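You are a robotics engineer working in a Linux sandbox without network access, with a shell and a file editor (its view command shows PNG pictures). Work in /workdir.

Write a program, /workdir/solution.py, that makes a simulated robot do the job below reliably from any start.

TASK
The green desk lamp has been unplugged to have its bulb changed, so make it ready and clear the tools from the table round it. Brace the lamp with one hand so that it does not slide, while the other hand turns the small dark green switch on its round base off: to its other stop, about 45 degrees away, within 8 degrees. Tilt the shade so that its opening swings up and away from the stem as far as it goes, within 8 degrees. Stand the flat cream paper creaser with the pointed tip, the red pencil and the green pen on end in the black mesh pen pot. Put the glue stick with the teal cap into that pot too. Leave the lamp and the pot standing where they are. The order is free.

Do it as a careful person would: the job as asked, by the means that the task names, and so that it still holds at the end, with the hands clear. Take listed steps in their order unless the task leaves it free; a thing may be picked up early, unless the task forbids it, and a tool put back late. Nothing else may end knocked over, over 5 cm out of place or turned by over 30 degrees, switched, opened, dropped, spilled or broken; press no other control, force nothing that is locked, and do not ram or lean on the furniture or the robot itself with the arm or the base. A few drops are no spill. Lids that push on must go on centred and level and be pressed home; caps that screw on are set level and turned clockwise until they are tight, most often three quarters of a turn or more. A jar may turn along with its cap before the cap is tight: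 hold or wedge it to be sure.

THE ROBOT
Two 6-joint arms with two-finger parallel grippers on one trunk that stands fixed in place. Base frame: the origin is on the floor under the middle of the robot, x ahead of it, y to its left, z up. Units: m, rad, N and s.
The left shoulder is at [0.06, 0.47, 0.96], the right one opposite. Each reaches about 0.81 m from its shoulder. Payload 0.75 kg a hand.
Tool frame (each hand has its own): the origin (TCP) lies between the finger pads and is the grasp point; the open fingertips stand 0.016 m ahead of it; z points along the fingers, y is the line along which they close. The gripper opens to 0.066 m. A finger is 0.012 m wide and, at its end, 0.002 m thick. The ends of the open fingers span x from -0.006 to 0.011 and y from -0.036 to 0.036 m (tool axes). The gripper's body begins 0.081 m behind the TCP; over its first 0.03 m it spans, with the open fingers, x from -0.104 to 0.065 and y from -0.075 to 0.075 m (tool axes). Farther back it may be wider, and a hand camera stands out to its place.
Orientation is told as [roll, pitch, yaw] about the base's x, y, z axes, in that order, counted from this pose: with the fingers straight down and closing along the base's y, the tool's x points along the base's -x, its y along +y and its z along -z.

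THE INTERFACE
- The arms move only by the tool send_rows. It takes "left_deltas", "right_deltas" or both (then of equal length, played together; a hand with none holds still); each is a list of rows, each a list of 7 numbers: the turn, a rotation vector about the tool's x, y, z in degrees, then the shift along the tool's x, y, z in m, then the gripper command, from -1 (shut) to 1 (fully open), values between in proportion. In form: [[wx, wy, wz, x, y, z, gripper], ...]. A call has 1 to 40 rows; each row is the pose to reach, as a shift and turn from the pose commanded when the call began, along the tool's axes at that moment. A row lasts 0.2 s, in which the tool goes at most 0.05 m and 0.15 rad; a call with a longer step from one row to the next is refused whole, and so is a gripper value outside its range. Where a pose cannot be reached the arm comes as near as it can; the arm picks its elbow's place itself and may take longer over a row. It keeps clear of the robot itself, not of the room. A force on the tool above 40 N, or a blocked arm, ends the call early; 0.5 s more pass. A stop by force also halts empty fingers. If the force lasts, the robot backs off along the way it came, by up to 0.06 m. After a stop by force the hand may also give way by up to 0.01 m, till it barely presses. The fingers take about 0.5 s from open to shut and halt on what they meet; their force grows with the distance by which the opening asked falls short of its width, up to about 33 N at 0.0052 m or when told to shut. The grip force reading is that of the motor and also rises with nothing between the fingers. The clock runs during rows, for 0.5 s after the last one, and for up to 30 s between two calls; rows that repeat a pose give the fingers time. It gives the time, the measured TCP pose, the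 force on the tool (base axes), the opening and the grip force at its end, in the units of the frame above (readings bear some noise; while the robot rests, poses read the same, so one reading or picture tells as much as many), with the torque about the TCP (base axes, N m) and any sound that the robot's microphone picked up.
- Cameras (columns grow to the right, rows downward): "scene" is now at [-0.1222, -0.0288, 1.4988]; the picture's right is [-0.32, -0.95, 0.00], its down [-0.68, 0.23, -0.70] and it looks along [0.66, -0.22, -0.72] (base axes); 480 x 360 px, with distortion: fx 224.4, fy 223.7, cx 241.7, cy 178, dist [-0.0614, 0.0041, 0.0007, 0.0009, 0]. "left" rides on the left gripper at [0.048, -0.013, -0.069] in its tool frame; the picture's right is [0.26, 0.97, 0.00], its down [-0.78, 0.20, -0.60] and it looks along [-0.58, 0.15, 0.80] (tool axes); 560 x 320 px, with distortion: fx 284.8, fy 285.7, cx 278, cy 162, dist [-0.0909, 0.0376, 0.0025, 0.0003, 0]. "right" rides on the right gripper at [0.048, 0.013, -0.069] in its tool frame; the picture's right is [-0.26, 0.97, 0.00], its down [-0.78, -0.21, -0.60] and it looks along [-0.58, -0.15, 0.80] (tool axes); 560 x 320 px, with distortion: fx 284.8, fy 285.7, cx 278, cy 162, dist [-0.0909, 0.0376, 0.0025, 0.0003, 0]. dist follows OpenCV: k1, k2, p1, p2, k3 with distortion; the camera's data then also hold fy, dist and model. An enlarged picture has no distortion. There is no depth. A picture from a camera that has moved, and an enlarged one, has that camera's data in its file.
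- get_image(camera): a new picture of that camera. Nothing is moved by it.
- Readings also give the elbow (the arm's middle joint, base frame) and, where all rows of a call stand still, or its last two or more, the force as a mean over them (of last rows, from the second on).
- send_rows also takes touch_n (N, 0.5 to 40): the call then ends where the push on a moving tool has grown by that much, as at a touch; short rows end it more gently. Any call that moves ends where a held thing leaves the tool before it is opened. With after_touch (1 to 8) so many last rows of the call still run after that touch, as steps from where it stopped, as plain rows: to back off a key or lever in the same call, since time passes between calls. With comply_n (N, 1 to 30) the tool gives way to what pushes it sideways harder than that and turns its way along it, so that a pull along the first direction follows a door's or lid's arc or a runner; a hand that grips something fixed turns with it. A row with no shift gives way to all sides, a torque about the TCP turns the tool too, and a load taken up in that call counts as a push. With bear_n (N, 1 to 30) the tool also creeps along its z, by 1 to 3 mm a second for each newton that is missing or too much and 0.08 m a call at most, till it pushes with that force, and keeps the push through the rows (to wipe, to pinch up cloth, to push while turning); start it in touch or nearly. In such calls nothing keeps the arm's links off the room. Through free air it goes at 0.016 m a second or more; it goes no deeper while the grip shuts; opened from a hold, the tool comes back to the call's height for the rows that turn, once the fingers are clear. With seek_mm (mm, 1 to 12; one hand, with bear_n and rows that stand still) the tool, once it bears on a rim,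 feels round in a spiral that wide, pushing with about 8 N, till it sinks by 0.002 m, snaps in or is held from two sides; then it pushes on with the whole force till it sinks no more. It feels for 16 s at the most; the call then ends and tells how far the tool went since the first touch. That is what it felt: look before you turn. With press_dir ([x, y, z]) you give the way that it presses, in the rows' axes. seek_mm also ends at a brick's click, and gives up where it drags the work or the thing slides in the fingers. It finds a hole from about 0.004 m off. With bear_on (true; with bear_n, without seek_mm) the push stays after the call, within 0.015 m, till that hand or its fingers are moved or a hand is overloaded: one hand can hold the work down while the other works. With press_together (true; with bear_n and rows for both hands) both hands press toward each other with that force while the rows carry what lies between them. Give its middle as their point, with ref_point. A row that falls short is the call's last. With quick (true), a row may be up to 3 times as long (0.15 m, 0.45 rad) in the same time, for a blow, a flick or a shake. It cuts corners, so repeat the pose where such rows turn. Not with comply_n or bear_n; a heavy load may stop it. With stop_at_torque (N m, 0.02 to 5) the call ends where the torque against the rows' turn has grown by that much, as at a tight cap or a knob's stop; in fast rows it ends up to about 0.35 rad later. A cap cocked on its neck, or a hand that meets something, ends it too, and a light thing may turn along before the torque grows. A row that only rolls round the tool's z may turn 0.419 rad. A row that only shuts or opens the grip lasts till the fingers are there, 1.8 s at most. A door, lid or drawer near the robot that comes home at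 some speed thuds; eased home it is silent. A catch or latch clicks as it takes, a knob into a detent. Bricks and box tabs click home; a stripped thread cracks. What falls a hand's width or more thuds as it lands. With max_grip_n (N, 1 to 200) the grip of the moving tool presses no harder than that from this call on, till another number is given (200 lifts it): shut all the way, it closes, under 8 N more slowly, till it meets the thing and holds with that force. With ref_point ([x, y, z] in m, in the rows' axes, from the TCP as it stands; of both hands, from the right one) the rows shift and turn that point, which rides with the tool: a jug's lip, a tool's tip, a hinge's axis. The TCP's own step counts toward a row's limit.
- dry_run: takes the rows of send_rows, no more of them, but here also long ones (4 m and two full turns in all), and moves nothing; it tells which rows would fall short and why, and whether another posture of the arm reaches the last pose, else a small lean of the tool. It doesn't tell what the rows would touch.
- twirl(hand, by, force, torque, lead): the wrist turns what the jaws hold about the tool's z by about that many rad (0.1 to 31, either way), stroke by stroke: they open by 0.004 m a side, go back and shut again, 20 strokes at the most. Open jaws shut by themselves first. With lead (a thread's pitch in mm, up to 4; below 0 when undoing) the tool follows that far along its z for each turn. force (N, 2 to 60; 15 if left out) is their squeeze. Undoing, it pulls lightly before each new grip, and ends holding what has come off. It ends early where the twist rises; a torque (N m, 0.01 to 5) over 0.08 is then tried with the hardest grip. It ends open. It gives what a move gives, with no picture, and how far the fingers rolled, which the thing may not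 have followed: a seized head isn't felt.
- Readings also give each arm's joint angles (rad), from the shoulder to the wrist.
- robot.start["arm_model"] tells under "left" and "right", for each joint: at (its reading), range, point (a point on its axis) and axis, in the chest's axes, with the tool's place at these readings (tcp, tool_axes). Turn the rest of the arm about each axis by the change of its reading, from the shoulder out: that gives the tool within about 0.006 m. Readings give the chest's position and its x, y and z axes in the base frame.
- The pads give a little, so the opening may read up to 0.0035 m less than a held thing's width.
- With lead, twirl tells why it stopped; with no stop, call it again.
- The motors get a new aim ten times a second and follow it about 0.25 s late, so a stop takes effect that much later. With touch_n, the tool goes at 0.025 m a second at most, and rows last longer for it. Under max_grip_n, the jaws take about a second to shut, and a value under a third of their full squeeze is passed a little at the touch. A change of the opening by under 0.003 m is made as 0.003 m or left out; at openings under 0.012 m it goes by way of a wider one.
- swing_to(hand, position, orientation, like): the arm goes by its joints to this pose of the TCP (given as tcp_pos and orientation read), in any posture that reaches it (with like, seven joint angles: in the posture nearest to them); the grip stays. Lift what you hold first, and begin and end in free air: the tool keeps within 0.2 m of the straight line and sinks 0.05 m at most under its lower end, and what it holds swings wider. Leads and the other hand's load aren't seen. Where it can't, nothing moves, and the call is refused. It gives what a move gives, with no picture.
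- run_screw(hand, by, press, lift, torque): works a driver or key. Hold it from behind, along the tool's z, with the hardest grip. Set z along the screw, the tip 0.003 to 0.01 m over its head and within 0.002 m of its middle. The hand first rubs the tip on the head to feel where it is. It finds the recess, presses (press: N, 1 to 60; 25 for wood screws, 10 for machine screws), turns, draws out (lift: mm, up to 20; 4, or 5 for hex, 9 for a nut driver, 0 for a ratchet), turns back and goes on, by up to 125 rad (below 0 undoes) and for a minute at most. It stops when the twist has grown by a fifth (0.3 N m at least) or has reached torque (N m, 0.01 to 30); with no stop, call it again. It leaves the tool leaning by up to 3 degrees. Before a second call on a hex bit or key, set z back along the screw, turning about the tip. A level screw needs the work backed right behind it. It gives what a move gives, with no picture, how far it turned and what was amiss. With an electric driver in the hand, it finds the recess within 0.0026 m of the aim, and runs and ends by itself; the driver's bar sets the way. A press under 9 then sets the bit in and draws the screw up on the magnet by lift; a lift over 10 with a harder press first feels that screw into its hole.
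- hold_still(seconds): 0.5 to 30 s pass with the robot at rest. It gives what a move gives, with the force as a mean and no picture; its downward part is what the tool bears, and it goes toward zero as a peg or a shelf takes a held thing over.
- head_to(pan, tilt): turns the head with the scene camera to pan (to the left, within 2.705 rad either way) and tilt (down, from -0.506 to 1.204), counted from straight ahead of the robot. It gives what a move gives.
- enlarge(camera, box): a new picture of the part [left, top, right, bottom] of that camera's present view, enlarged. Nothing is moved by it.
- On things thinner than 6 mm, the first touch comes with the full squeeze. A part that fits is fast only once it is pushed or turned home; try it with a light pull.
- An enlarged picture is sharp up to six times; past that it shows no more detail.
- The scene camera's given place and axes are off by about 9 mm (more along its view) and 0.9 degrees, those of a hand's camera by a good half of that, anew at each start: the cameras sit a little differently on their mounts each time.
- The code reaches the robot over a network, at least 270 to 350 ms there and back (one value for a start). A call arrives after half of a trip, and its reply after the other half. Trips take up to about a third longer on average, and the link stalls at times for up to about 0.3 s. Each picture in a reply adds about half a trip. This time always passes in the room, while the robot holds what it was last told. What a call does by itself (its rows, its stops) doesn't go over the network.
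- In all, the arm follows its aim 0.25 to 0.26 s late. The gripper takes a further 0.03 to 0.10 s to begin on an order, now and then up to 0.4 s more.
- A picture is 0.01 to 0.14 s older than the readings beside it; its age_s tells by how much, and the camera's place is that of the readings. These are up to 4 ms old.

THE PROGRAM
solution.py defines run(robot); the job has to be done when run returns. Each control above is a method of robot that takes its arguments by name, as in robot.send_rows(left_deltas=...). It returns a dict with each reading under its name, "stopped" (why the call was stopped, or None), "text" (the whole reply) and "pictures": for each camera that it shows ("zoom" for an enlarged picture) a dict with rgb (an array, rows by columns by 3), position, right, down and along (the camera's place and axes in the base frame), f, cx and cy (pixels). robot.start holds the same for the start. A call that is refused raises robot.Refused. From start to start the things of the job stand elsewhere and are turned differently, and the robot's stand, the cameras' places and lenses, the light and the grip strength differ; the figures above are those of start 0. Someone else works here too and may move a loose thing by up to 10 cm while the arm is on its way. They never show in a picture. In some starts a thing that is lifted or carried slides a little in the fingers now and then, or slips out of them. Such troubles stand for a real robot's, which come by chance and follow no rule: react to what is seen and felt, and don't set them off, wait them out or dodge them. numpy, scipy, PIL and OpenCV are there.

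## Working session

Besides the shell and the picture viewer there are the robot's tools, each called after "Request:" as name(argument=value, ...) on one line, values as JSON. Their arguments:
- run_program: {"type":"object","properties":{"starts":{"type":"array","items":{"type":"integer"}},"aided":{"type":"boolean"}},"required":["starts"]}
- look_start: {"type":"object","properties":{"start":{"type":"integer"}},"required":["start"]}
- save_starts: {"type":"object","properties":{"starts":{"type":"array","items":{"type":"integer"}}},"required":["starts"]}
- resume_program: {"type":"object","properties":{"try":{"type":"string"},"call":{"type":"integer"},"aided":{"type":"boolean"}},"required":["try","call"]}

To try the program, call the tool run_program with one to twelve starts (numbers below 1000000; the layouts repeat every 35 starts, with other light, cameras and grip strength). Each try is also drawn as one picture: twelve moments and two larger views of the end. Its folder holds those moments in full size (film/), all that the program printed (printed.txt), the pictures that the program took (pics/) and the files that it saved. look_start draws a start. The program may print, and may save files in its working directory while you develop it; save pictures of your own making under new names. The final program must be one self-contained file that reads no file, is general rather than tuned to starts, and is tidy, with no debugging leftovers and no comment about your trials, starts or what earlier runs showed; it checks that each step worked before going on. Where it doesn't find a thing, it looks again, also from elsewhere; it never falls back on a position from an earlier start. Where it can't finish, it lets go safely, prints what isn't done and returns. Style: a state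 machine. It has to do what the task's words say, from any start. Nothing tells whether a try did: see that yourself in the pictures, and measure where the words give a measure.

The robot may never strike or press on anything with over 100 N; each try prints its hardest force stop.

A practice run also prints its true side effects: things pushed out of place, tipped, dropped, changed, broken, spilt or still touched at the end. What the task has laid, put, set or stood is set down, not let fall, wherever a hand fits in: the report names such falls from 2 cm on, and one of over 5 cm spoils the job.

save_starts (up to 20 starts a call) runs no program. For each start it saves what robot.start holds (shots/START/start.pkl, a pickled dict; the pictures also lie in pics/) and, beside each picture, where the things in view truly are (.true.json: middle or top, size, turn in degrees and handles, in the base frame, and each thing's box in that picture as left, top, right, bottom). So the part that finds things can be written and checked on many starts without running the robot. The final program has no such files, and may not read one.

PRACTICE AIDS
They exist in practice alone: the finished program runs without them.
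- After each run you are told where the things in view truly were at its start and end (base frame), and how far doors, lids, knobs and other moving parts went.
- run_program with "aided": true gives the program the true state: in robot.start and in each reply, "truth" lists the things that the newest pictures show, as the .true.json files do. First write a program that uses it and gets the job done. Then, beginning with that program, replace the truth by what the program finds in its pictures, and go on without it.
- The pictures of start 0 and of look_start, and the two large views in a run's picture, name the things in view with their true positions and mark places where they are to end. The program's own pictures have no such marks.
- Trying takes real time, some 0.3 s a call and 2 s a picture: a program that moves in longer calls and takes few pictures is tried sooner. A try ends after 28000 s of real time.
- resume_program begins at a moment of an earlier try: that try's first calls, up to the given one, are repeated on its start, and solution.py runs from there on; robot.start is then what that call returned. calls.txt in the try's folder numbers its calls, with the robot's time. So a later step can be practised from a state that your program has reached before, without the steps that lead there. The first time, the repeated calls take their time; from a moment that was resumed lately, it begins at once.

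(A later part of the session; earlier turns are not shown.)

```bash
cd /workdir; cat src/10_geometry.py src/20_views.py
```

```text
from functools import cached_property, partial
from types import SimpleNamespace

import cv2
import numpy as np
from scipy.ndimage import binary_propagation, distance_transform_edt, label, map_coordinates
from scipy.spatial.transform import Rotation

TABLE = 0.75
UP = np.array([0.0, 0.0, 1.0])
FINGERS_DOWN = np.diag([-1.0, 1.0, -1.0])
SIDES = {"left": 1, "right": -1}
MAX_OPENING, EMPTY = 0.066, 0.002
# In tool axes: the middle of the fingers' ends, their two corners, and where the pads hold a thing.
FINGERTIP = np.array([0.0035, 0.0, 0.016])
FINGERTIP_CORNERS = FINGERTIP + np.outer([-0.005, 0.005], [1, 0, 0])
PADS = np.array([0.0035, 0.0, 0.011])


class Trouble(Exception):
    """A step did not work; the state machine decides how to go on."""


# ---------------------------------------------------------------- geometry

def unit(v):
    v = np.asarray(v, float)
    return v / np.linalg.norm(v, axis=-1, keepdims=True)


def length(v):
    return np.linalg.norm(v, axis=-1)


def wrap(angle):
    return (angle + np.pi) % (2 * np.pi) - np.pi


def turn(rotvec):
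    rotvec = np.array(rotvec, float)
    return Rotation.from_rotvec(rotvec.reshape(-1, 3)).as_matrix().reshape(rotvec.shape + (3,))


def turn_vector(matrix):
    return Rotation.from_matrix(matrix).as_rotvec()


def about_y(angle):
    return turn(np.multiply.outer(angle, [0.0, 1.0, 0.0]))


def about_z(angle):
    return turn(np.multiply.outer(angle, UP))


def heading(angle):
    """Level unit vector(s) at this bearing."""
    return np.stack([np.cos(angle), np.sin(angle), np.zeros_like(angle)], -1)


def bearing(v):
    return np.arctan2(v[..., 1], v[..., 0])


def leaning(towards, tilt, roll):
    """Tool axes with the fingers tilted from straight down towards a bearing, then rolled."""
    return about_z(towards) @ about_y(-np.asarray(tilt)) @ FINGERS_DOWN @ about_z(roll)


def relative(origin, axes, point, point_axes):
    """A pose as seen from a frame."""
    return np.einsum("...i,...ij->...j", point - origin, axes), np.swapaxes(axes, -1, -2) @ point_axes


def combinations(*ranges):
    return [grid.ravel() for grid in np.meshgrid(*ranges, indexing="ij")]


def at_height(point, z):
    return np.array([point[0], point[1], z])


def ring(centre, radius, count=48):
    return centre + radius * heading(np.linspace(0, 2 * np.pi, count, endpoint=False))


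# ---------------------------------------------------------------- kinematics

UPPER_ARM, FOREARM, HAND, ARM_BEND = 0.3059, 0.300, 0.1998, 0.196
# With the elbow any straighter, the joints' friction reads as a large force on the tool.
WRIST_REACH = 0.588
# The wrist's pitch is kept positive, so that no path crosses its singularity.
JOINT_LOW = np.array([-1.2, -1.2, 0.12, -2.92, 0.2, -2.85])
JOINT_HIGH = np.array([1.9, 1.185, 2.9, 2.92, 2.12, 2.85])
HOME = np.array([0.0, -0.335, 1.585, 0.0, 1.9, 0.0])


def shoulder(side):
    return np.array([0.06, 0.47 * side, 0.96])


def forward(side, q):
    """TCP, tool axes, elbow and forearm axes for joint angles (one set or many)."""
    q = np.asarray(q, float)
    base = about_z(-side * q[..., 0])
    elbow = shoulder(side) + UPPER_ARM * (base @ about_y(q[..., 1] + ARM_BEND))[..., 2]
    forearm = base @ about_y(q[..., 1] + q[..., 2]) @ about_z(-side * q[..., 3])
    axes = forearm @ about_y(q[..., 4]) @ about_z(-side * q[..., 5])
    return elbow + FOREARM * forearm[..., 2] + HAND * axes[..., 2], axes, elbow, forearm


def inverse(side, tcp, axes):
    """Joint angles for tool poses, and how far (rad) they stay within their limits."""
    wrist = tcp - HAND * axes[..., 2] - shoulder(side)
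    span = np.clip(length(wrist), 0.05, UPPER_ARM + FOREARM - 1e-6)
    slope = np.arctan2(length(wrist[..., :2]), wrist[..., 2])
    upper = slope - np.arccos((UPPER_ARM ** 2 + span ** 2 - FOREARM ** 2) / (2 * UPPER_ARM * span))
    lower = slope + np.arccos((FOREARM ** 2 + span ** 2 - UPPER_ARM ** 2) / (2 * FOREARM * span))
    rest = np.swapaxes(about_z(bearing(wrist)) @ about_y(lower), -1, -2) @ axes
    q = np.stack([-side * bearing(wrist), upper - ARM_BEND, lower - upper + ARM_BEND,
                  -side * np.arctan2(rest[..., 1, 2], rest[..., 0, 2]),
                  np.arccos(np.clip(rest[..., 2, 2], -1, 1)),
                  -side * np.arctan2(rest[..., 2, 1], -rest[..., 2, 0])], -1)
    room = np.minimum(q - JOINT_LOW, JOINT_HIGH - q).min(-1)
    return q, np.minimum(room, 5 * (WRIST_REACH - length(wrist)))


def joint_loads(side, q):
    """Rough torque of the arm's weight on joints 2 to 5."""
    tcp, axes, elbow, forearm = forward(side, q)
    wrist = tcp - HAND * axes[:, 2]
    pitch = heading(np.pi / 2 - side * q[0])
    weights = [(6.5, tcp - 0.1 * axes[:, 2]), (7.5, 0.4 * elbow + 0.6 * wrist), (8.0, (shoulder(side) + elbow) / 2)]
    joints = [(shoulder(side), pitch, 3), (elbow, pitch, 2), (wrist, -side * forearm[:, 2], 1), (wrist, forearm[:, 1], 1)]
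    return np.array([sum(np.cross(axis, at - point)[2] * -weight for weight, at in weights[:count])
                     for point, axis, count in joints])


# ---------------------------------------------------------------- pictures

PIXEL = 0.001


class View:
    """A picture with its camera's lens and calibrated pose."""

    def __init__(self, picture, position, axes, clear=None):
        self.picture, self.position, self.axes = picture, position, axes
        self.rgb = picture["rgb"]
        self.size = np.array(self.rgb.shape[1::-1])
        self.focal = np.array([picture["f"], picture.get("fy", picture["f"])])
        self.centre = np.array([picture["cx"], picture["cy"]])
        self.dist = np.array(picture.get("dist", np.zeros(5)), float)
        self.clear = np.ones(self.rgb.shape[:2], np.uint8) if clear is None else clear

    @cached_property
    def colours(self):
        return colour_maps(self.rgb, self.clear > 0)

    def project(self, points):
        local = (points - self.position) @ self.axes
        depth = np.maximum(local[..., 2], 1e-4)
        x, y = np.clip(local[..., 0] / depth, -1.6, 1.6), np.clip(local[..., 1] / depth, -1.6, 1.6)
        k1, k2, p1, p2, k3 = self.dist
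        r2 = x * x + y * y
        gain = 1 + r2 * (k1 + r2 * (k2 + r2 * k3))
        bent = [x * gain + 2 * p1 * x * y + p2 * (r2 + 2 * x * x), y * gain + p1 * (r2 + 2 * y * y) + 2 * p2 * x * y]
        return np.stack(bent, -1) * self.focal + self.centre

    def colour_at(self, points, colour):
        """How well the picture fits a colour (or one for each column) at a 2-D array of points."""
        pixels = self.project(points).astype(np.float32)
        pixels[(pixels[..., 1] < 0) | (pixels[..., 1] > self.size[1] - 1)] = -1e5
        pixels[..., 1] += colour * self.size[1]
        return cv2.remap(self.colours.reshape(-1, self.size[0]), pixels, None, cv2.INTER_LINEAR, borderValue=np.nan)

    def outline(self, points):
        """The outline of a convex solid in the picture."""
        ahead = points[(points - self.position) @ self.axes[:, 2] > 0.004]
        return cv2.convexHull(np.round(self.project(ahead)).astype(np.int32)) if len(ahead) > 2 else None

    def hide(self, solids):
        """Mark what lies behind these convex solids as unseen."""
        for outline in map(self.outline, solids):
            if outline is not None:
                cv2.fillConvexPoly(self.clear, outline, 0)
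        return self

    def unmasked(self):
        return View(self.picture, self.position, self.axes)

    def local_rays(self, pixels):
        lens = np.array([[self.focal[0], 0, self.centre[0]], [0, self.focal[1], self.centre[1]], [0, 0, 1]])
        flat = cv2.undistortPoints(np.array(pixels, float).reshape(-1, 1, 2), lens, self.dist).reshape(-1, 2)
        return np.c_[flat, np.ones(len(flat))]

    def on_level(self, pixels, z):
        return meet_level(self.position, self.local_rays(pixels) @ self.axes.T, z)

    def resample(self, points, image=None):
        """The picture's colours at a 2-D array of points, and which of them are seen."""
        pixels = np.concatenate([self.project(points[k:k + 20]).astype(np.float32) for k in range(0, len(points), 20)])
        image = self.rgb if image is None else image
        return (cv2.remap(image, pixels, None, cv2.INTER_LINEAR, borderMode=cv2.BORDER_REPLICATE),
                cv2.remap(self.clear, pixels, None, cv2.INTER_NEAREST) > 0)


def meet_level(origin, rays, z):
    return origin + rays * ((z - origin[2]) / rays[..., 2:])


def camera_axes(picture):
    return turn(turn_vector(np.array([picture["right"], picture["down"], picture["along"]]).T))


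def level_grid(low, high, z):
    """Points of a level patch: rows run along x, columns along y."""
    x, y = np.meshgrid(np.arange(low[0], high[0] - 1e-6, PIXEL), np.arange(low[1], high[1] - 1e-6, PIXEL), indexing="ij")
    return np.stack([x, y, np.full_like(x, z)], -1).astype(np.float32)


def blur(image, sigma):
    return cv2.GaussianBlur(image.astype(np.float32), (0, 0), sigma)


def shrink(mask, size):
    return cv2.erode(mask.astype(np.uint8), np.ones((size, size), np.uint8)) > 0


def wooden(image):
    r, g, b = np.moveaxis(blur(image, 1.2), -1, 0)
    return (r > 1.06 * g) & (r > 1.14 * b) & (r > 18) & (r < 2.8 * g)


def ramp(value, low, high):
    return np.clip((value - low) / (high - low), 0, 1)


LAMP_GREEN, DARK_GREEN, RED, PEN_GREEN, TEAL, WHITE, BLACK, GREY = range(8)


def colour_maps(image, seen):
    """How well each pixel fits each of the colours above, from 0 to 1; NaN where it is unseen."""
    r, g, b = np.moveaxis(np.log(blur(image, 0.8) + 4), -1, 0)
    green, blue = g - r, b - g
    wood = (green < -0.25) & (green > -0.8) & (blue < -0.45) & seen
    level = np.median(r[wood]) if wood.mean() > 0.03 else 4.75
    lit = ramp(g - level, -1.9, -1.4)
    pale = ramp(np.abs(green), 0.3, 0.15) * ramp(np.abs(blue), 0.45, 0.25)
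    maps = np.array([
        ramp(green, -0.22, -0.02) * ramp(blue, -0.3, -0.55) * lit,
        ramp(green, 0.15, 0.45) * ramp(blue, -0.3, -0.55),
        ramp(blue - green, 0.1, 0.6) * ramp(green, -0.2, -0.4),
        ramp(green, -0.05, 0.25) * ramp(blue, -1.0, -0.75) * ramp(blue, 0.0, -0.15) * lit,
        ramp(green, 0.2, 0.5) * ramp(blue, -0.45, -0.28) * lit,
        ramp(b - level, -0.55, 0.75) * pale,
        ramp(r - level, 0.15, -0.85),
        ramp(b - r, -0.7, 0.0) * ramp(g - level, 0.7, 0.3)], np.float32)
    return np.where(seen, maps, np.float32("nan"))


def grain(image, seen):
    """The wood's grain with even contrast, and where there is wood."""
    mask = shrink(wooden(image) & seen, 5)
    grey = np.log(image.astype(np.float32) @ np.float32([0.5, 0.4, 0.1]) + 5) * mask
    band = mask * (blur(grey, 1) / (blur(mask, 1) + 1e-4) - blur(grey, 4) / (blur(mask, 4) + 1e-4))
    return band / np.sqrt(blur(band * band, 10) + 1e-5), mask


class TableMap(View):
    """Enlarged scene pictures, stitched into what that camera would see looking straight down."""

    LOW, HIGH = np.array([0.15, -0.55]), np.array([0.85, 0.60])

    def __init__(self, views):
        self.points = level_grid(self.LOW, self.HIGH, TABLE)
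        position, self.scene_axes = views[0].position, views[0].axes
        total, weight = 0, 0
        for view in views:
            image, seen = view.resample(self.points)
            share = cv2.distanceTransform(seen.astype(np.uint8), cv2.DIST_L2, 3).clip(0, 200)
            total, weight = total + image * share[..., None], weight + share
        row, column = (position[:2] - self.LOW) / PIXEL
        picture = {"rgb": (total / np.maximum(weight, 1e-3)[..., None]).astype(np.uint8),
                   "f": (position[2] - TABLE) / PIXEL, "cx": column, "cy": row}
        super().__init__(picture, position, np.array([[0, 1, 0], [1, 0, 0], [0, 0, -1.0]]), (weight > 0).astype(np.uint8))
        self.grain, self.wood = grain(self.rgb, weight > 0)

    def cell(self, point):
        index = np.round((np.asarray(point)[..., :2] - self.LOW) / PIXEL).astype(int)
        return np.clip(index, 0, np.array(self.clear.shape) - 1)

    def scene_rays(self, points):
        return (points - self.position) @ self.scene_axes

    def match(self, view, scene_pose, reach, tolerance):
        """Pixels of a hand picture whose grain is found in the map, with the scene camera's rays to it."""
        (top, left), (bottom, right) = self.cell(view.position - 0.4), self.cell(view.position + 0.4)
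        points = self.points[top:bottom, left:right]

        def corrected(map_points):
            return meet_level(scene_pose[0], self.scene_rays(map_points) @ scene_pose[1].T, TABLE)

        image, seen = view.resample(corrected(points))
        distance = length(points - view.position)
        band, mask = grain(image, seen & (distance < min(0.48, 3.0 * (view.position[2] - TABLE))))
        padded = np.pad(self.grain, reach)[top:, left:]
        half = 24 if mask.sum() > 20000 else 15
        step = int(np.clip(np.sqrt(mask.sum() / 150), 7, 24))
        found = []
        for i in range(half, band.shape[0] - half, step):
            for j in range(half, band.shape[1] - half, step):
                patch = np.s_[i - half:i + half + 1, j - half:j + half + 1]
                if mask[patch].mean() < 0.6:
                    continue
                window = padded[i - half:i + half + 1 + 2 * reach, j - half:j + half + 1 + 2 * reach]
                fit = cv2.matchTemplate(window, band[patch], cv2.TM_CCOEFF_NORMED)
                _, best, _, (col, row) = cv2.minMaxLoc(fit)
                if best > 0.33 and 0 < col < 2 * reach and 0 < row < 2 * reach:
                    shift = [row - reach + peak(*fit[row - 1:row + 2, col]), col - reach + peak(*fit[row, col - 1:col + 2]), 0]
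                    found.append((points[i, j], points[i, j] + PIXEL * np.array(shift)))
        if len(found) < 12:
            return None
        expected, actual = np.array(found).transpose(1, 0, 2)
        _, agree = cv2.findHomography(expected[:, :2] / PIXEL, actual[:, :2] / PIXEL, cv2.RANSAC, tolerance / PIXEL)
        if agree is None or agree.sum() < max(12, 0.2 * len(found)):
            return None
        agree = agree.ravel() > 0
        return view.local_rays(view.project(corrected(expected[agree]))), self.scene_rays(actual[agree])


def peak(before, best, after):
    return 0.5 * (before - after) / (before - 2 * best + after - 1e-9)


# ---------------------------------------------------------------- calibration

# Outline of the two open fingertips as the right hand's camera sees them (tool axes).
FINGER_OUTLINES = np.array([
    [(15.3, -49.1, -20), (8.2, -32.1, 16), (-1.7, -32.2, 16), (-7.2, -30.6, -20)],
    [(-17.4, 37.2, -20), (-1.4, 32.7, 16), (8.5, 32.9, 16), (14.6, 51.6, -20)]]) / 1000


class Calibration:
    """Running estimate of what the readings get wrong.

    It holds the pose error of the scene camera and, for each arm, the joints' zero errors, their
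    sag under load and the pose error of the hand camera. Each hand picture that is matched with
    the table map refines it; the joints' play at that moment is estimated along with it.
    """

    SCENE_SPREAD = [0.012] * 3 + [0.01] * 3
    ARM_SPREAD = [0.015, 0.015, 0.02, 0.04, 0.03, 0.08] + [0.002, 0.003, 0.006, 0.006] + [0.005] * 3 + [0.006] * 3
    PLAY = np.array([0.002, 0.0015, 0.002, 0.002, 0.003, 0.0025])

    def __init__(self):
        self.state = np.zeros(6 + 2 * len(self.ARM_SPREAD))
        self.information = np.diag(np.array(self.SCENE_SPREAD + 2 * self.ARM_SPREAD) ** -2.0)
        self.play = {side: np.zeros(6) for side in SIDES.values()}
        self.matches = {side: 0 for side in SIDES.values()}
        self.mount = {}

    def part(self, side):
        start = 6 + (side < 0) * len(self.ARM_SPREAD)
        return slice(start, start + len(self.ARM_SPREAD))

    def scene_pose(self, position, axes, state=None):
        error = (self.state if state is None else state)[:6]
        return position + axes @ error[:3], axes @ turn(error[3:])

    def scene_view(self, picture):
        return View(picture, *self.scene_pose(np.array(picture["position"]), camera_axes(picture)))

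    def joint_errors(self, side, q, state=None, play=None):
        error = (self.state if state is None else state)[self.part(side)]
        return error[:6] + np.r_[0, error[6:10] * joint_loads(side, q), 0] + (self.play[side] if play is None else play)

    def camera_in_tool(self, side, state=None):
        error = (self.state if state is None else state)[self.part(side)]
        position, axes = self.mount[side]
        return position + error[10:13], turn(error[13:]) @ axes

    def hand_pose(self, side, q, state=None, play=None):
        tcp, axes, _, _ = forward(side, q + self.joint_errors(side, q, state, play))
        position, lens_axes = self.camera_in_tool(side, state)
        return tcp + axes @ position, axes @ lens_axes

    def update(self, side, misfit):
        """Gauss-Newton steps on misfit(state, play), weighed against what is known so far."""
        count = len(self.state)
        prior = np.zeros((count + 6, count + 6))
        prior[:count, :count], prior[count:, count:] = self.information, np.diag(self.PLAY ** -2)
        start = np.r_[self.state, np.zeros(6)]
        active = np.r_[:6, self.part(side), count:count + 6]
        z = start.copy()
        for _ in range(3):
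            residual = misfit(z[:count], z[count:])
            slope = np.zeros((len(residual), len(z)))
            for k in active:
                nudged = z + 1e-6 * (np.arange(len(z)) == k)
                slope[:, k] = (misfit(nudged[:count], nudged[count:]) - residual) / 1e-6
            total = prior + slope.T @ slope
            z = z - np.linalg.solve(total, prior @ (z - start) + slope.T @ residual)
        information = np.linalg.inv(np.linalg.inv(total)[:count, :count])
        return z[:count], z[count:], information, (z - start) @ prior @ (z - start)

    def register(self, side, q, picture, clear, table, scene_picture):
        """Match a hand picture with the map and learn from it. Tells whether that worked."""
        state, play = self.state, self.play[side]
        scene = np.array(scene_picture["position"]), camera_axes(scene_picture)
        stages = [(14, 0.0015, [0]), (5, 0.001, [0])]
        if self.matches[side] < 2:
            stages.insert(0, (55, 0.002, [0] if self.matches[side] else np.arange(-0.12, 0.13, 0.04)))
        for reach, tolerance, rolls in stages:
            views = [View(picture, *self.hand_pose(side, q + roll * np.eye(6)[5], state, play), clear) for roll in rolls]
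            found = [table.match(view, self.scene_pose(*scene, state), reach, tolerance) for view in views]
            if not any(found):
                return False
            hand_rays, scene_rays = max(filter(None, found), key=lambda pairs: len(pairs[0]))
            noise = np.array([0.0004, 0.0007]) * np.sqrt(max(1, len(hand_rays) / 12))

            def misfit(state, play):
                position, axes = self.hand_pose(side, q, state, play)
                origin, scene_axes = self.scene_pose(*scene, state)
                gap = meet_level(position, hand_rays @ axes.T, TABLE) - meet_level(origin, scene_rays @ scene_axes.T, TABLE)
                return (gap[:, :2] / noise).ravel()

            state, play, information, surprise = self.update(side, misfit)
        if surprise > 120:
            return False
        self.state, self.play[side], self.information = state, play, information
        self.matches[side] += 1
        return True

    def fit_fingertips(self, side, picture):
        """Find where the hand camera sits from the outline of the open fingers."""
        red = blur(np.log(picture["rgb"][..., 0] + 10.0), 0.8)
        view = View(picture, *self.mount[side])
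        corners = FINGER_OUTLINES * [1, -side, 1]
        points = np.concatenate([np.linspace(finger[k], finger[k + 1], n)[1:-1]
                                 for finger in corners for k, n in enumerate((22, 10, 22))])
        along = np.concatenate([np.tile(finger[k + 1] - finger[k], (n - 2, 1))
                                for finger in corners for k, n in enumerate((22, 10, 22))])
        outward = -side * unit(view.project(points + 0.01 * along) - view.project(points)) @ [[0, -1], [1, 0]]
        shift = np.zeros(3)
        for span, step, width in ((0.016, 0.001, 3.0), (0.0015, 0.00025, 1.2)):
            shifts = shift + np.array(combinations(*[np.arange(-span, span + step / 2, step)] * 3)).T
            edge = np.concatenate([np.tanh(2 * (sample(red, pixels + width * outward) - sample(red, pixels - width * outward))).mean(1)
                                   for pixels in (view.project(points - some[:, None]) for some in np.array_split(shifts, 20))])
            shift = shifts[edge.argmax()]
        if edge.max() < 0.35:
            return
        seen = view.project(corners.reshape(-1, 3) - shift)

        def misfit(state, _):
            placed = View(picture, *self.camera_in_tool(side, state))
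            return ((placed.project(corners.reshape(-1, 3)) - seen) / 2.5).ravel()

        self.state, _, self.information, _ = self.update(side, misfit)


def sample(image, pixels):
    return map_coordinates(image, [pixels[..., 1], pixels[..., 0]], order=1, mode="nearest")
```

```bash
cd /workdir; cat dev/rec.py dev/snap.py dev/rp.py dev/pot1.py dev/sub.py dev/n.sh dev/tr.py; ls runs | tail -50; du -sh runs; df -h /workdir
```

```text
# ---- development recorder
import pickle, time, resource
LOG, TRUTH, NOTES, SNAP, DESK = [], {}, [], [], []
def note(*a):
    s = ' '.join(np.array2string(x, precision=3, suppress_small=True) if isinstance(x, np.ndarray) else (f'{x:.2f}' if isinstance(x, float) else str(x)) for x in a)
    NOTES.append('#%d ' % len(LOG) + s)
def mm(v): return str(np.round(np.array(v) * 1000).astype(int).tolist()).replace(' ', '')
def tru(name):
    t = TRUTH.get(name.replace('paper creaser', 'bone folder').replace('switch', 'lamp switch').replace('shade', 'lamp shade'), {})
    return t['now'] if 'now' in t else f"T{mm(t['centre'])} y{t['yaw']:.0f} t{t['tilt']}" if t else ''
def wrapm(cls, name, after):
    f = getattr(cls, name)
    def g(self, *a, **k):
        r = f(self, *a, **k); after(self, r, *a, **k); return r
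    g.__name__ = name; setattr(cls, name, g)
_call = Rig.call
def _logged(self, control, **kw):
    r = _call(self, control, **kw)
    for t in r.get('truth', []): TRUTH[t['name']] = t
    keep = dict(r)
    if 'pictures' in keep: keep['pictures'] = {c: dict(p, rgb=cv2.imencode('.png', p['rgb'])[1]) for c, p in keep['pictures'].items()}
    LOG.append(dict(control=control, kw=kw, reply=keep, state={k: v for k, v in self.state.items() if k not in ('pictures', 'text', 'truth')},
                    cal=(self.calibration.state.copy(), {k: v.copy() for k, v in self.calibration.play.items()})))
    for p in r.get('pictures', {}).values(): p['call'] = len(LOG)
    if r.get('stopped'): note('STOPPED', r['stopped'])
    return r
Rig.call = _logged
_reg = Calibration.register
def _register(self, side, q, *a):
    b = forward(side, q + self.joint_errors(side, q))[0]; ok = _reg(self, side, q, *a)
    note('  look', side, ok, mm(forward(side, q + self.joint_errors(side, q))[0] - b)); return ok
Calibration.register = _register
wrapm(Arm, 'follow', lambda s, r, w, *a, **k: note('   ', s.name[0], mm(s.pose()[0]), 'miss', mm(s.pose()[0] - forward(s.side, np.array(w)[-1])[0]), 'F%.0f' % length(s.rig.state[s.name + '_ft_force']), 'n%d' % len(w)))
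wrapm(Arm, 'set_opening', lambda s, r, o: note('   ', s.name[0], 'open', round(o, 3), s.opening()))
def vs(views): return [(v.picture.get('call'), v.position, v.axes, cv2.imencode('.png', v.clear)[1], None if 'call' in v.picture else dict(v.picture, rgb=cv2.imencode('.jpg', v.rgb)[1])) for v in views]
def seen(kind):
    def f(s, r, views, *a):
        if kind == 'grip': views, a = [views, a[0]], a[1:]
        if hasattr(r, 'centre'):
            note(' ', kind, s.name, 'c%.2f s%.2f' % (r.clarity, r.seen), mm(r.centre), r.axes[:, 0].round(2), mm(r.values * [1, 1, 1, .0573, .0573, 1, 1, 1]) if kind == 'grip' else mm(r.values * [1, 1, .0573]) if kind == 'near' else '', tru(s.name))
            SNAP.append(dict(call=len(LOG), kind=kind, name=s.name, views=vs(views), found=vars(r), args=[getattr(x, 'centre', x) for x in a]))
    return f
for n, k in (('sight_on_table', 'table'), ('sight_nearby', 'near'), ('sight_in_grip', 'grip'), ('sight_in_pot', 'inpot')): wrapm(Tool, n, seen(k))
def _pot(s, r, views):
    note('  pot', r, mm(s.centre), np.array(evidence(views, s.OUTLINE, s.centre, np.eye(3))), tru('pen pot'))
    SNAP.append(dict(call=len(LOG), kind='pot', name='pot', views=vs(views), found=dict(centre=s.centre, axes=np.eye(3))))
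wrapm(Pot, 'find', _pot)
def _meas(s, r, part, views):
    note('  measure', part, r, float(np.degrees(s.angles[part])), tru(part))
    SNAP.append(dict(call=len(LOG), kind='part', name=part, views=vs(views), found=dict(zip(('centre', 'axes'), s.part_frame(part))), place=s.place))
wrapm(Lamp, 'measure', _meas)
wrapm(Lamp, 'track', lambda s, r, v: note('  lamp', r, mm(s.place[:2]), float(np.degrees(s.place[2]) + 90), np.degrees(s.place[3:]).round(1), tru('green desk lamp')))
wrapm(Lamp, 'offset', lambda s, r, *a: note('  offset', mm(r)))
def att(a, q):
    z = forward(a.side, q)[1][:, 2]; return f"{a.name[0]} az{np.degrees(bearing(z)):.0f} t{np.degrees(np.arccos(np.clip(-z[2], -1, 1))):.0f}"
wrapm(Desk, 'plan_grasp', lambda s, r, t: note('  grasp', att(r.arm, r.q[2]), r.merit, 'relay' * bool(r.takers), mm(r.grip[0])))
wrapm(Desk, 'plan_lift', lambda s, r, *a: note('  lift', mm(r[0])))
wrapm(Desk, 'plan_braced_push', lambda s, r, p: note('  push', att(r.push.arm, r.push.q[2]), r.push.merit, r.push.offsets, 'brace', att(r.brace.arm, r.brace.q[2]), r.brace.merit, mm(r.brace.tcps[-1])))
wrapm(Desk, 'gentlest_insert', lambda s, r, arm, *a, **k: k and r and note('  insert', att(arm, r[0].q[3]), r[0].merit, mm(r[0].feet - s.pot.centre), r[0].upward))
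def _state(name):
    f = getattr(Job, name)
    def g(self):
        note('==', name, self.task, 't%.0f' % self.rig.state['clock'], 'cpu%.0f' % time.process_time(), 'mb%d' % (resource.getrusage(0).ru_maxrss >> 10))
        DESK.append(dict(call=len(LOG), state=name, task=self.task, lamp=(self.lamp.place.copy(), dict(self.lamp.angles)), pot=self.pot.centre.copy(),
                         tools=[(t.place, t.centre.copy(), t.axes.copy()) for t in self.desk.tools], joints=[a.joints() for a in self.arms], openings=[a.opening() for a in self.arms],
                         grasp=self.grasp and (self.grasp.arm.name, self.grasp.grip), footholds=self.desk.footholds,
                         table=self.desk.table and (self.desk.table.position, cv2.imencode('.png', self.desk.table.wood.astype(np.uint8))[1])))
        open('notes.txt', 'w').write('\n'.join(NOTES) + '\n')
        try: return f(self)
        except Trouble as e: note('!!', e); raise
    g.__name__ = name; setattr(Job, name, g)
for n in 'calibrate review choose search brace push check_part reach take aim insert release check_pot put_down recover give_up report'.split(): _state(n)
def run(robot):
    job = Job(robot)
    try: job.run()
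    finally:
        open('notes.txt', 'w').write('\n'.join(NOTES) + '\n')
        pickle.dump(dict(log=LOG, snap=SNAP, desk=DESK, start=robot.start, cal=job.rig.calibration.__dict__, truth=TRUTH, overview=job.rig.overview,
                         clutter=job.desk.clutter and np.argwhere(job.desk.clutter.taken)), open('log.pkl', 'wb'))
from off import *
def pic(D,call):
    p=list(D['log'][call-1]['reply']['pictures'].values())[0]; return dict(p,rgb=cv2.imdecode(p['rgb'],1))
def views(D,s):
    return [View(pic(D,c) if c else dict(p,rgb=cv2.imdecode(p['rgb'],1)),pos,ax,cv2.imdecode(cl,0)) for c,pos,ax,cl,p in s['views']]
def truth_at(D,call,name):
    name=name.replace('paper creaser','bone folder').replace('pot','pen pot')
    for e in D['log'][call-1:max(call-4,0):-1]:
        for t in e['reply'].get('truth',[]):
            if t['name']==name: return t
TOOLS={t.name:t for t in the_tools()}
def outline_of(s): return Pot.OUTLINE if s['kind']=='pot' else Lamp.OUTLINES[s['name']] if s['kind']=='part' else TOOLS[s['name']].outline
def tile(v,outline,c,a,size=.13,out=320,more=None):
    im=(255*(v.rgb[...,::-1]/255.)**.6).astype(np.uint8); im[v.clear==0]=im[v.clear==0]*[1,.8,.8]+[0,0,0]
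    im=draw(v,outline,c,a,im)
    if more: im=draw(v,outline,*more,im,col=(255,255,0))
    if v.size[0]==560: return cv2.resize(im,(out,out*320//560),interpolation=cv2.INTER_AREA)
    return crop(im,v,c,size,out)
def show(items,size=.13,cols=4,out=320):
    ims=[]
    for r,call,kind,*name in items:
        D,cal=load(r); s=[s for s in D['snap'] if s['call']==call and s['kind']==kind and (not name or s['name']==name[0])][0]
        V=views(D,s); V=[v for k,v in enumerate(V) if k==0 or s['views'][k][0]!=s['views'][k-1][0]]
        for v in V[:2]:
            im=tile(v,outline_of(s),s['found']['centre'],s['found']['axes'],size,out); cv2.putText(im,f"{r[9:]} #{call}",(3,14),0,.5,(0,255,255),1); ims.append(im)
    mont(ims,'/workdir/v/a.png',cols)
from snap import *
def desk_at(r,call,state=None):
    D,cal=load(r); s=[s for s in D['desk'] if s['call']==call and (state is None or s['state']==state)][-1]
    rig=Rig(SimpleNamespace(start=D['start'])); cal.state,cal.play=D['log'][call-1]['cal']; rig.calibration=cal; rig.state=D['log'][call-1]['state']; rig.overview=D['overview']
    d=Desk(rig); d.lamp.place=np.r_[s['lamp'][0],0,0][:5]; d.lamp.angles=s['lamp'][1]; d.pot.centre=s['pot']; d.footholds=s['footholds']
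    for t,v in zip(d.tools,s['tools']): t.put(*v)
    rig.table=d.table=TableMap([cal.scene_view(D['overview'])]); d.table.wood=cv2.imdecode(s['table'][1],0)>0
    C=Clutter.__new__(Clutter); C.low=np.r_[TableMap.LOW,TABLE+.005]; C.taken=np.zeros((140,230,34),bool); C.taken[tuple(D['clutter'].T)]=True; C.distances=distance_transform_edt(~C.taken)*.005; d.clutter=C
    return D,d,s
from snap import *
import os
def cases():
    if os.path.exists('pot1.pkl'): return pickle.load(open('pot1.pkl','rb'))
    C=[]
    for r in sorted(glob.glob('/workdir/runs/01[12]_*')):
        r=os.path.basename(r); D,cal=load(r); S=[s for s in D['snap'] if s['kind']=='pot'][1:]
        off=None
        near=[s for s in D['snap'] if s['kind']=='table' and s['name']=='pencil'][1]; off=near['found']['centre']-np.array(truth0(D)['pencil']['centre']); off[2]=0
        for s in S[::2]:
            t=truth_at(D,s['call'],'pot')
            if t: v=views(D,s)[0]; C.append((r,s['call'],(v.picture,v.position,v.axes,v.clear),at_height(t['centre'],TABLE)+off))
    pickle.dump(C,open('pot1.pkl','wb')); return C
def maps(v,kind):
    r,g,b=np.moveaxis(np.log(blur(v.rgb,0.8)+4),-1,0); green,blue=g-r,b-g; seen=v.clear>0
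    wood=(green<-0.25)&(green>-0.8)&(blue<-0.45)&seen
    level=np.median(r[wood]) if wood.mean()>0.03 else 4.75
    tint=np.median((b-r)[wood]) if wood.mean()>0.03 else -1.0
    dark=ramp(r-level,0.15,-0.85)
    grey=ramp((b-r)/tint,0.9,0.2)*ramp(g-level,0.6,0.2)
    g2=ramp(b-r,-0.7,0.0)*ramp(g-level,0.7,0.3); g3=ramp(b-r,-0.5,0.0); g4=ramp(b-r,-0.8,0.1); g5=ramp((b-r)/(b-r).clip(-1.2,0)[seen].mean(),1.2,0)
    m={'g2':g2,'g3':g3,'g4':g4,'g5':g5,'dark':dark,'grey':grey,'mix':(dark+grey)/2,'mix2':(dark+2*grey)/3,'max':np.maximum(dark,grey)}[kind]
    c=np.zeros((8,)+m.shape,np.float32); c[BLACK]=np.where(seen,m,np.nan); return c
O={'d':np.r_[circle(1.5,40,BLACK,8,48),circle(96,41,BLACK,1.5,24),circle(96,37,BLACK,1.5,12,-1),flanks(8*UP,90*UP,39,BLACK,6)],'old':Pot.OUTLINE,
 'b':np.r_[circle(2,39,BLACK,8,36),circle(96,40,BLACK,1.5,24),flanks(0*UP,96*UP,39,BLACK,8)],
 'c':np.r_[circle(1,39,BLACK,8,24),circle(6,39,BLACK,8,24),circle(96,40,BLACK,1.5,24),circle(96,36.5,BLACK,1.5,12,-1),flanks(0*UP,96*UP,39,BLACK,8)]}
if __name__=='__main__':
  C=cases(); print(len(C))
  for kind,o in eval(sys.argv[1]):
    R=[]
    for r,call,v,t in C:
        v=View(*v); v.__dict__['colours']=maps(v,kind)
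        xy=t[:2]+np.array(combinations(*[np.arange(-.132,.13,.004)]*2)).T
        sc=lambda xy,reach: likeness([v],O[o],on_table(xy),np.eye(3),reach)
        s=sc(xy,.004); d=length(xy-t[:2]); p=climb(sc,xy[d<.015][s[d<.015].argmax()],[.002]*2); f=climb(sc,xy[d>.035][s[d>.035].argmax()],[.002]*2)
        cl,seen=evidence([v],O[o],at_height(p,TABLE),np.eye(3))
        a,b=sc(np.array([p,f]),.002)
        if seen>.6: R.append((*(p-t[:2])*1000,cl,b/a,b,int(r[-1])+10*int(r[2]),call))
    R=np.array(R); k=R[:,3].argmax()
    print(kind,o,'err',R[:,:2].mean(0).round(1),np.percentile(length(R[:,:2]),[50,90,100]).round(1),'clarity',np.percentile(R[:,2],[0,10,50]).round(2),'false/true',np.percentile(R[:,3],[50,90,100]).round(2),'false max %.2f'%R[:,4].max(),R[k,5:],flush=True)
def sub(f,a,b):
    f='/workdir/src/'+{'G':'10_geometry','V':'20_views','T':'30_things','S':'40_planning','A':'50_arm','P':'60_plans','J':'70_job','R':'../dev/rec'}[f]+'.py'
    s=open(f).read()
    if isinstance(a,tuple):
        i=s.index(a[0]); j=s.index(a[1],i+1); s=s[:i]+b+s[j:]
    else:
        assert s.count(a)==1,(f,a,s.count(a)); s=s.replace(a,b)
    open(f,'w').write(s)
#!/bin/bash
# notes of run $1 between calls $2 and $3
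awk -v a=$2 -v b=$3 '{n=substr($1,2)+0; if(n>=a&&n<=b)print}' /workdir/runs/$1/notes.txt | grep -v -e ' lamp True' -e 'measure shade' ${4:+-e "$4"} | sed 's/  */ /g' | cut -c1-150
from off import *
D,cal=load(sys.argv[1])
for k in range(int(sys.argv[2]),int(sys.argv[3])+1):
    e=D['log'][k-1]; T={t['name']:t for t in e['reply'].get('truth',[])}; h=sys.argv[4]
    print(k,e['control'][:6],np.array(e['state'][h+'_tcp_pos']),'F',np.array(e['state'][h+'_ft_force']),' '.join(f"{T[n].get('now','')} {T[n]['centre']} y{T[n].get('yaw')} t{T[n].get('tilt')}" for n in sys.argv[5:] if n in T))
007_start15
007_start26
007_start27
007_start30
007_start4
008_start3
009_start3
010_start0
010_start11
010_start3
011_start0
011_start2
011_start3
012_start0
012_start1
012_start2
012_start3
012_start4
012_start5
012_start6
012_start7
013_start18
014_start10
014_start12
014_start13
014_start14
014_start16
014_start17
014_start18
014_start19
014_start20
014_start34
014_start8
014_start9
015_start13
015_start19
015_start21
015_start24
015_start34
015_start8
015_start9
016_start22
016_start23
016_start24
016_start25
016_start28
016_start29
016_start31
016_start32
016_start33
3.2G	runs
Filesystem      Size  Used Avail Use% Mounted on
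/dev/vda        252G  5.0G   77G   7% /
```

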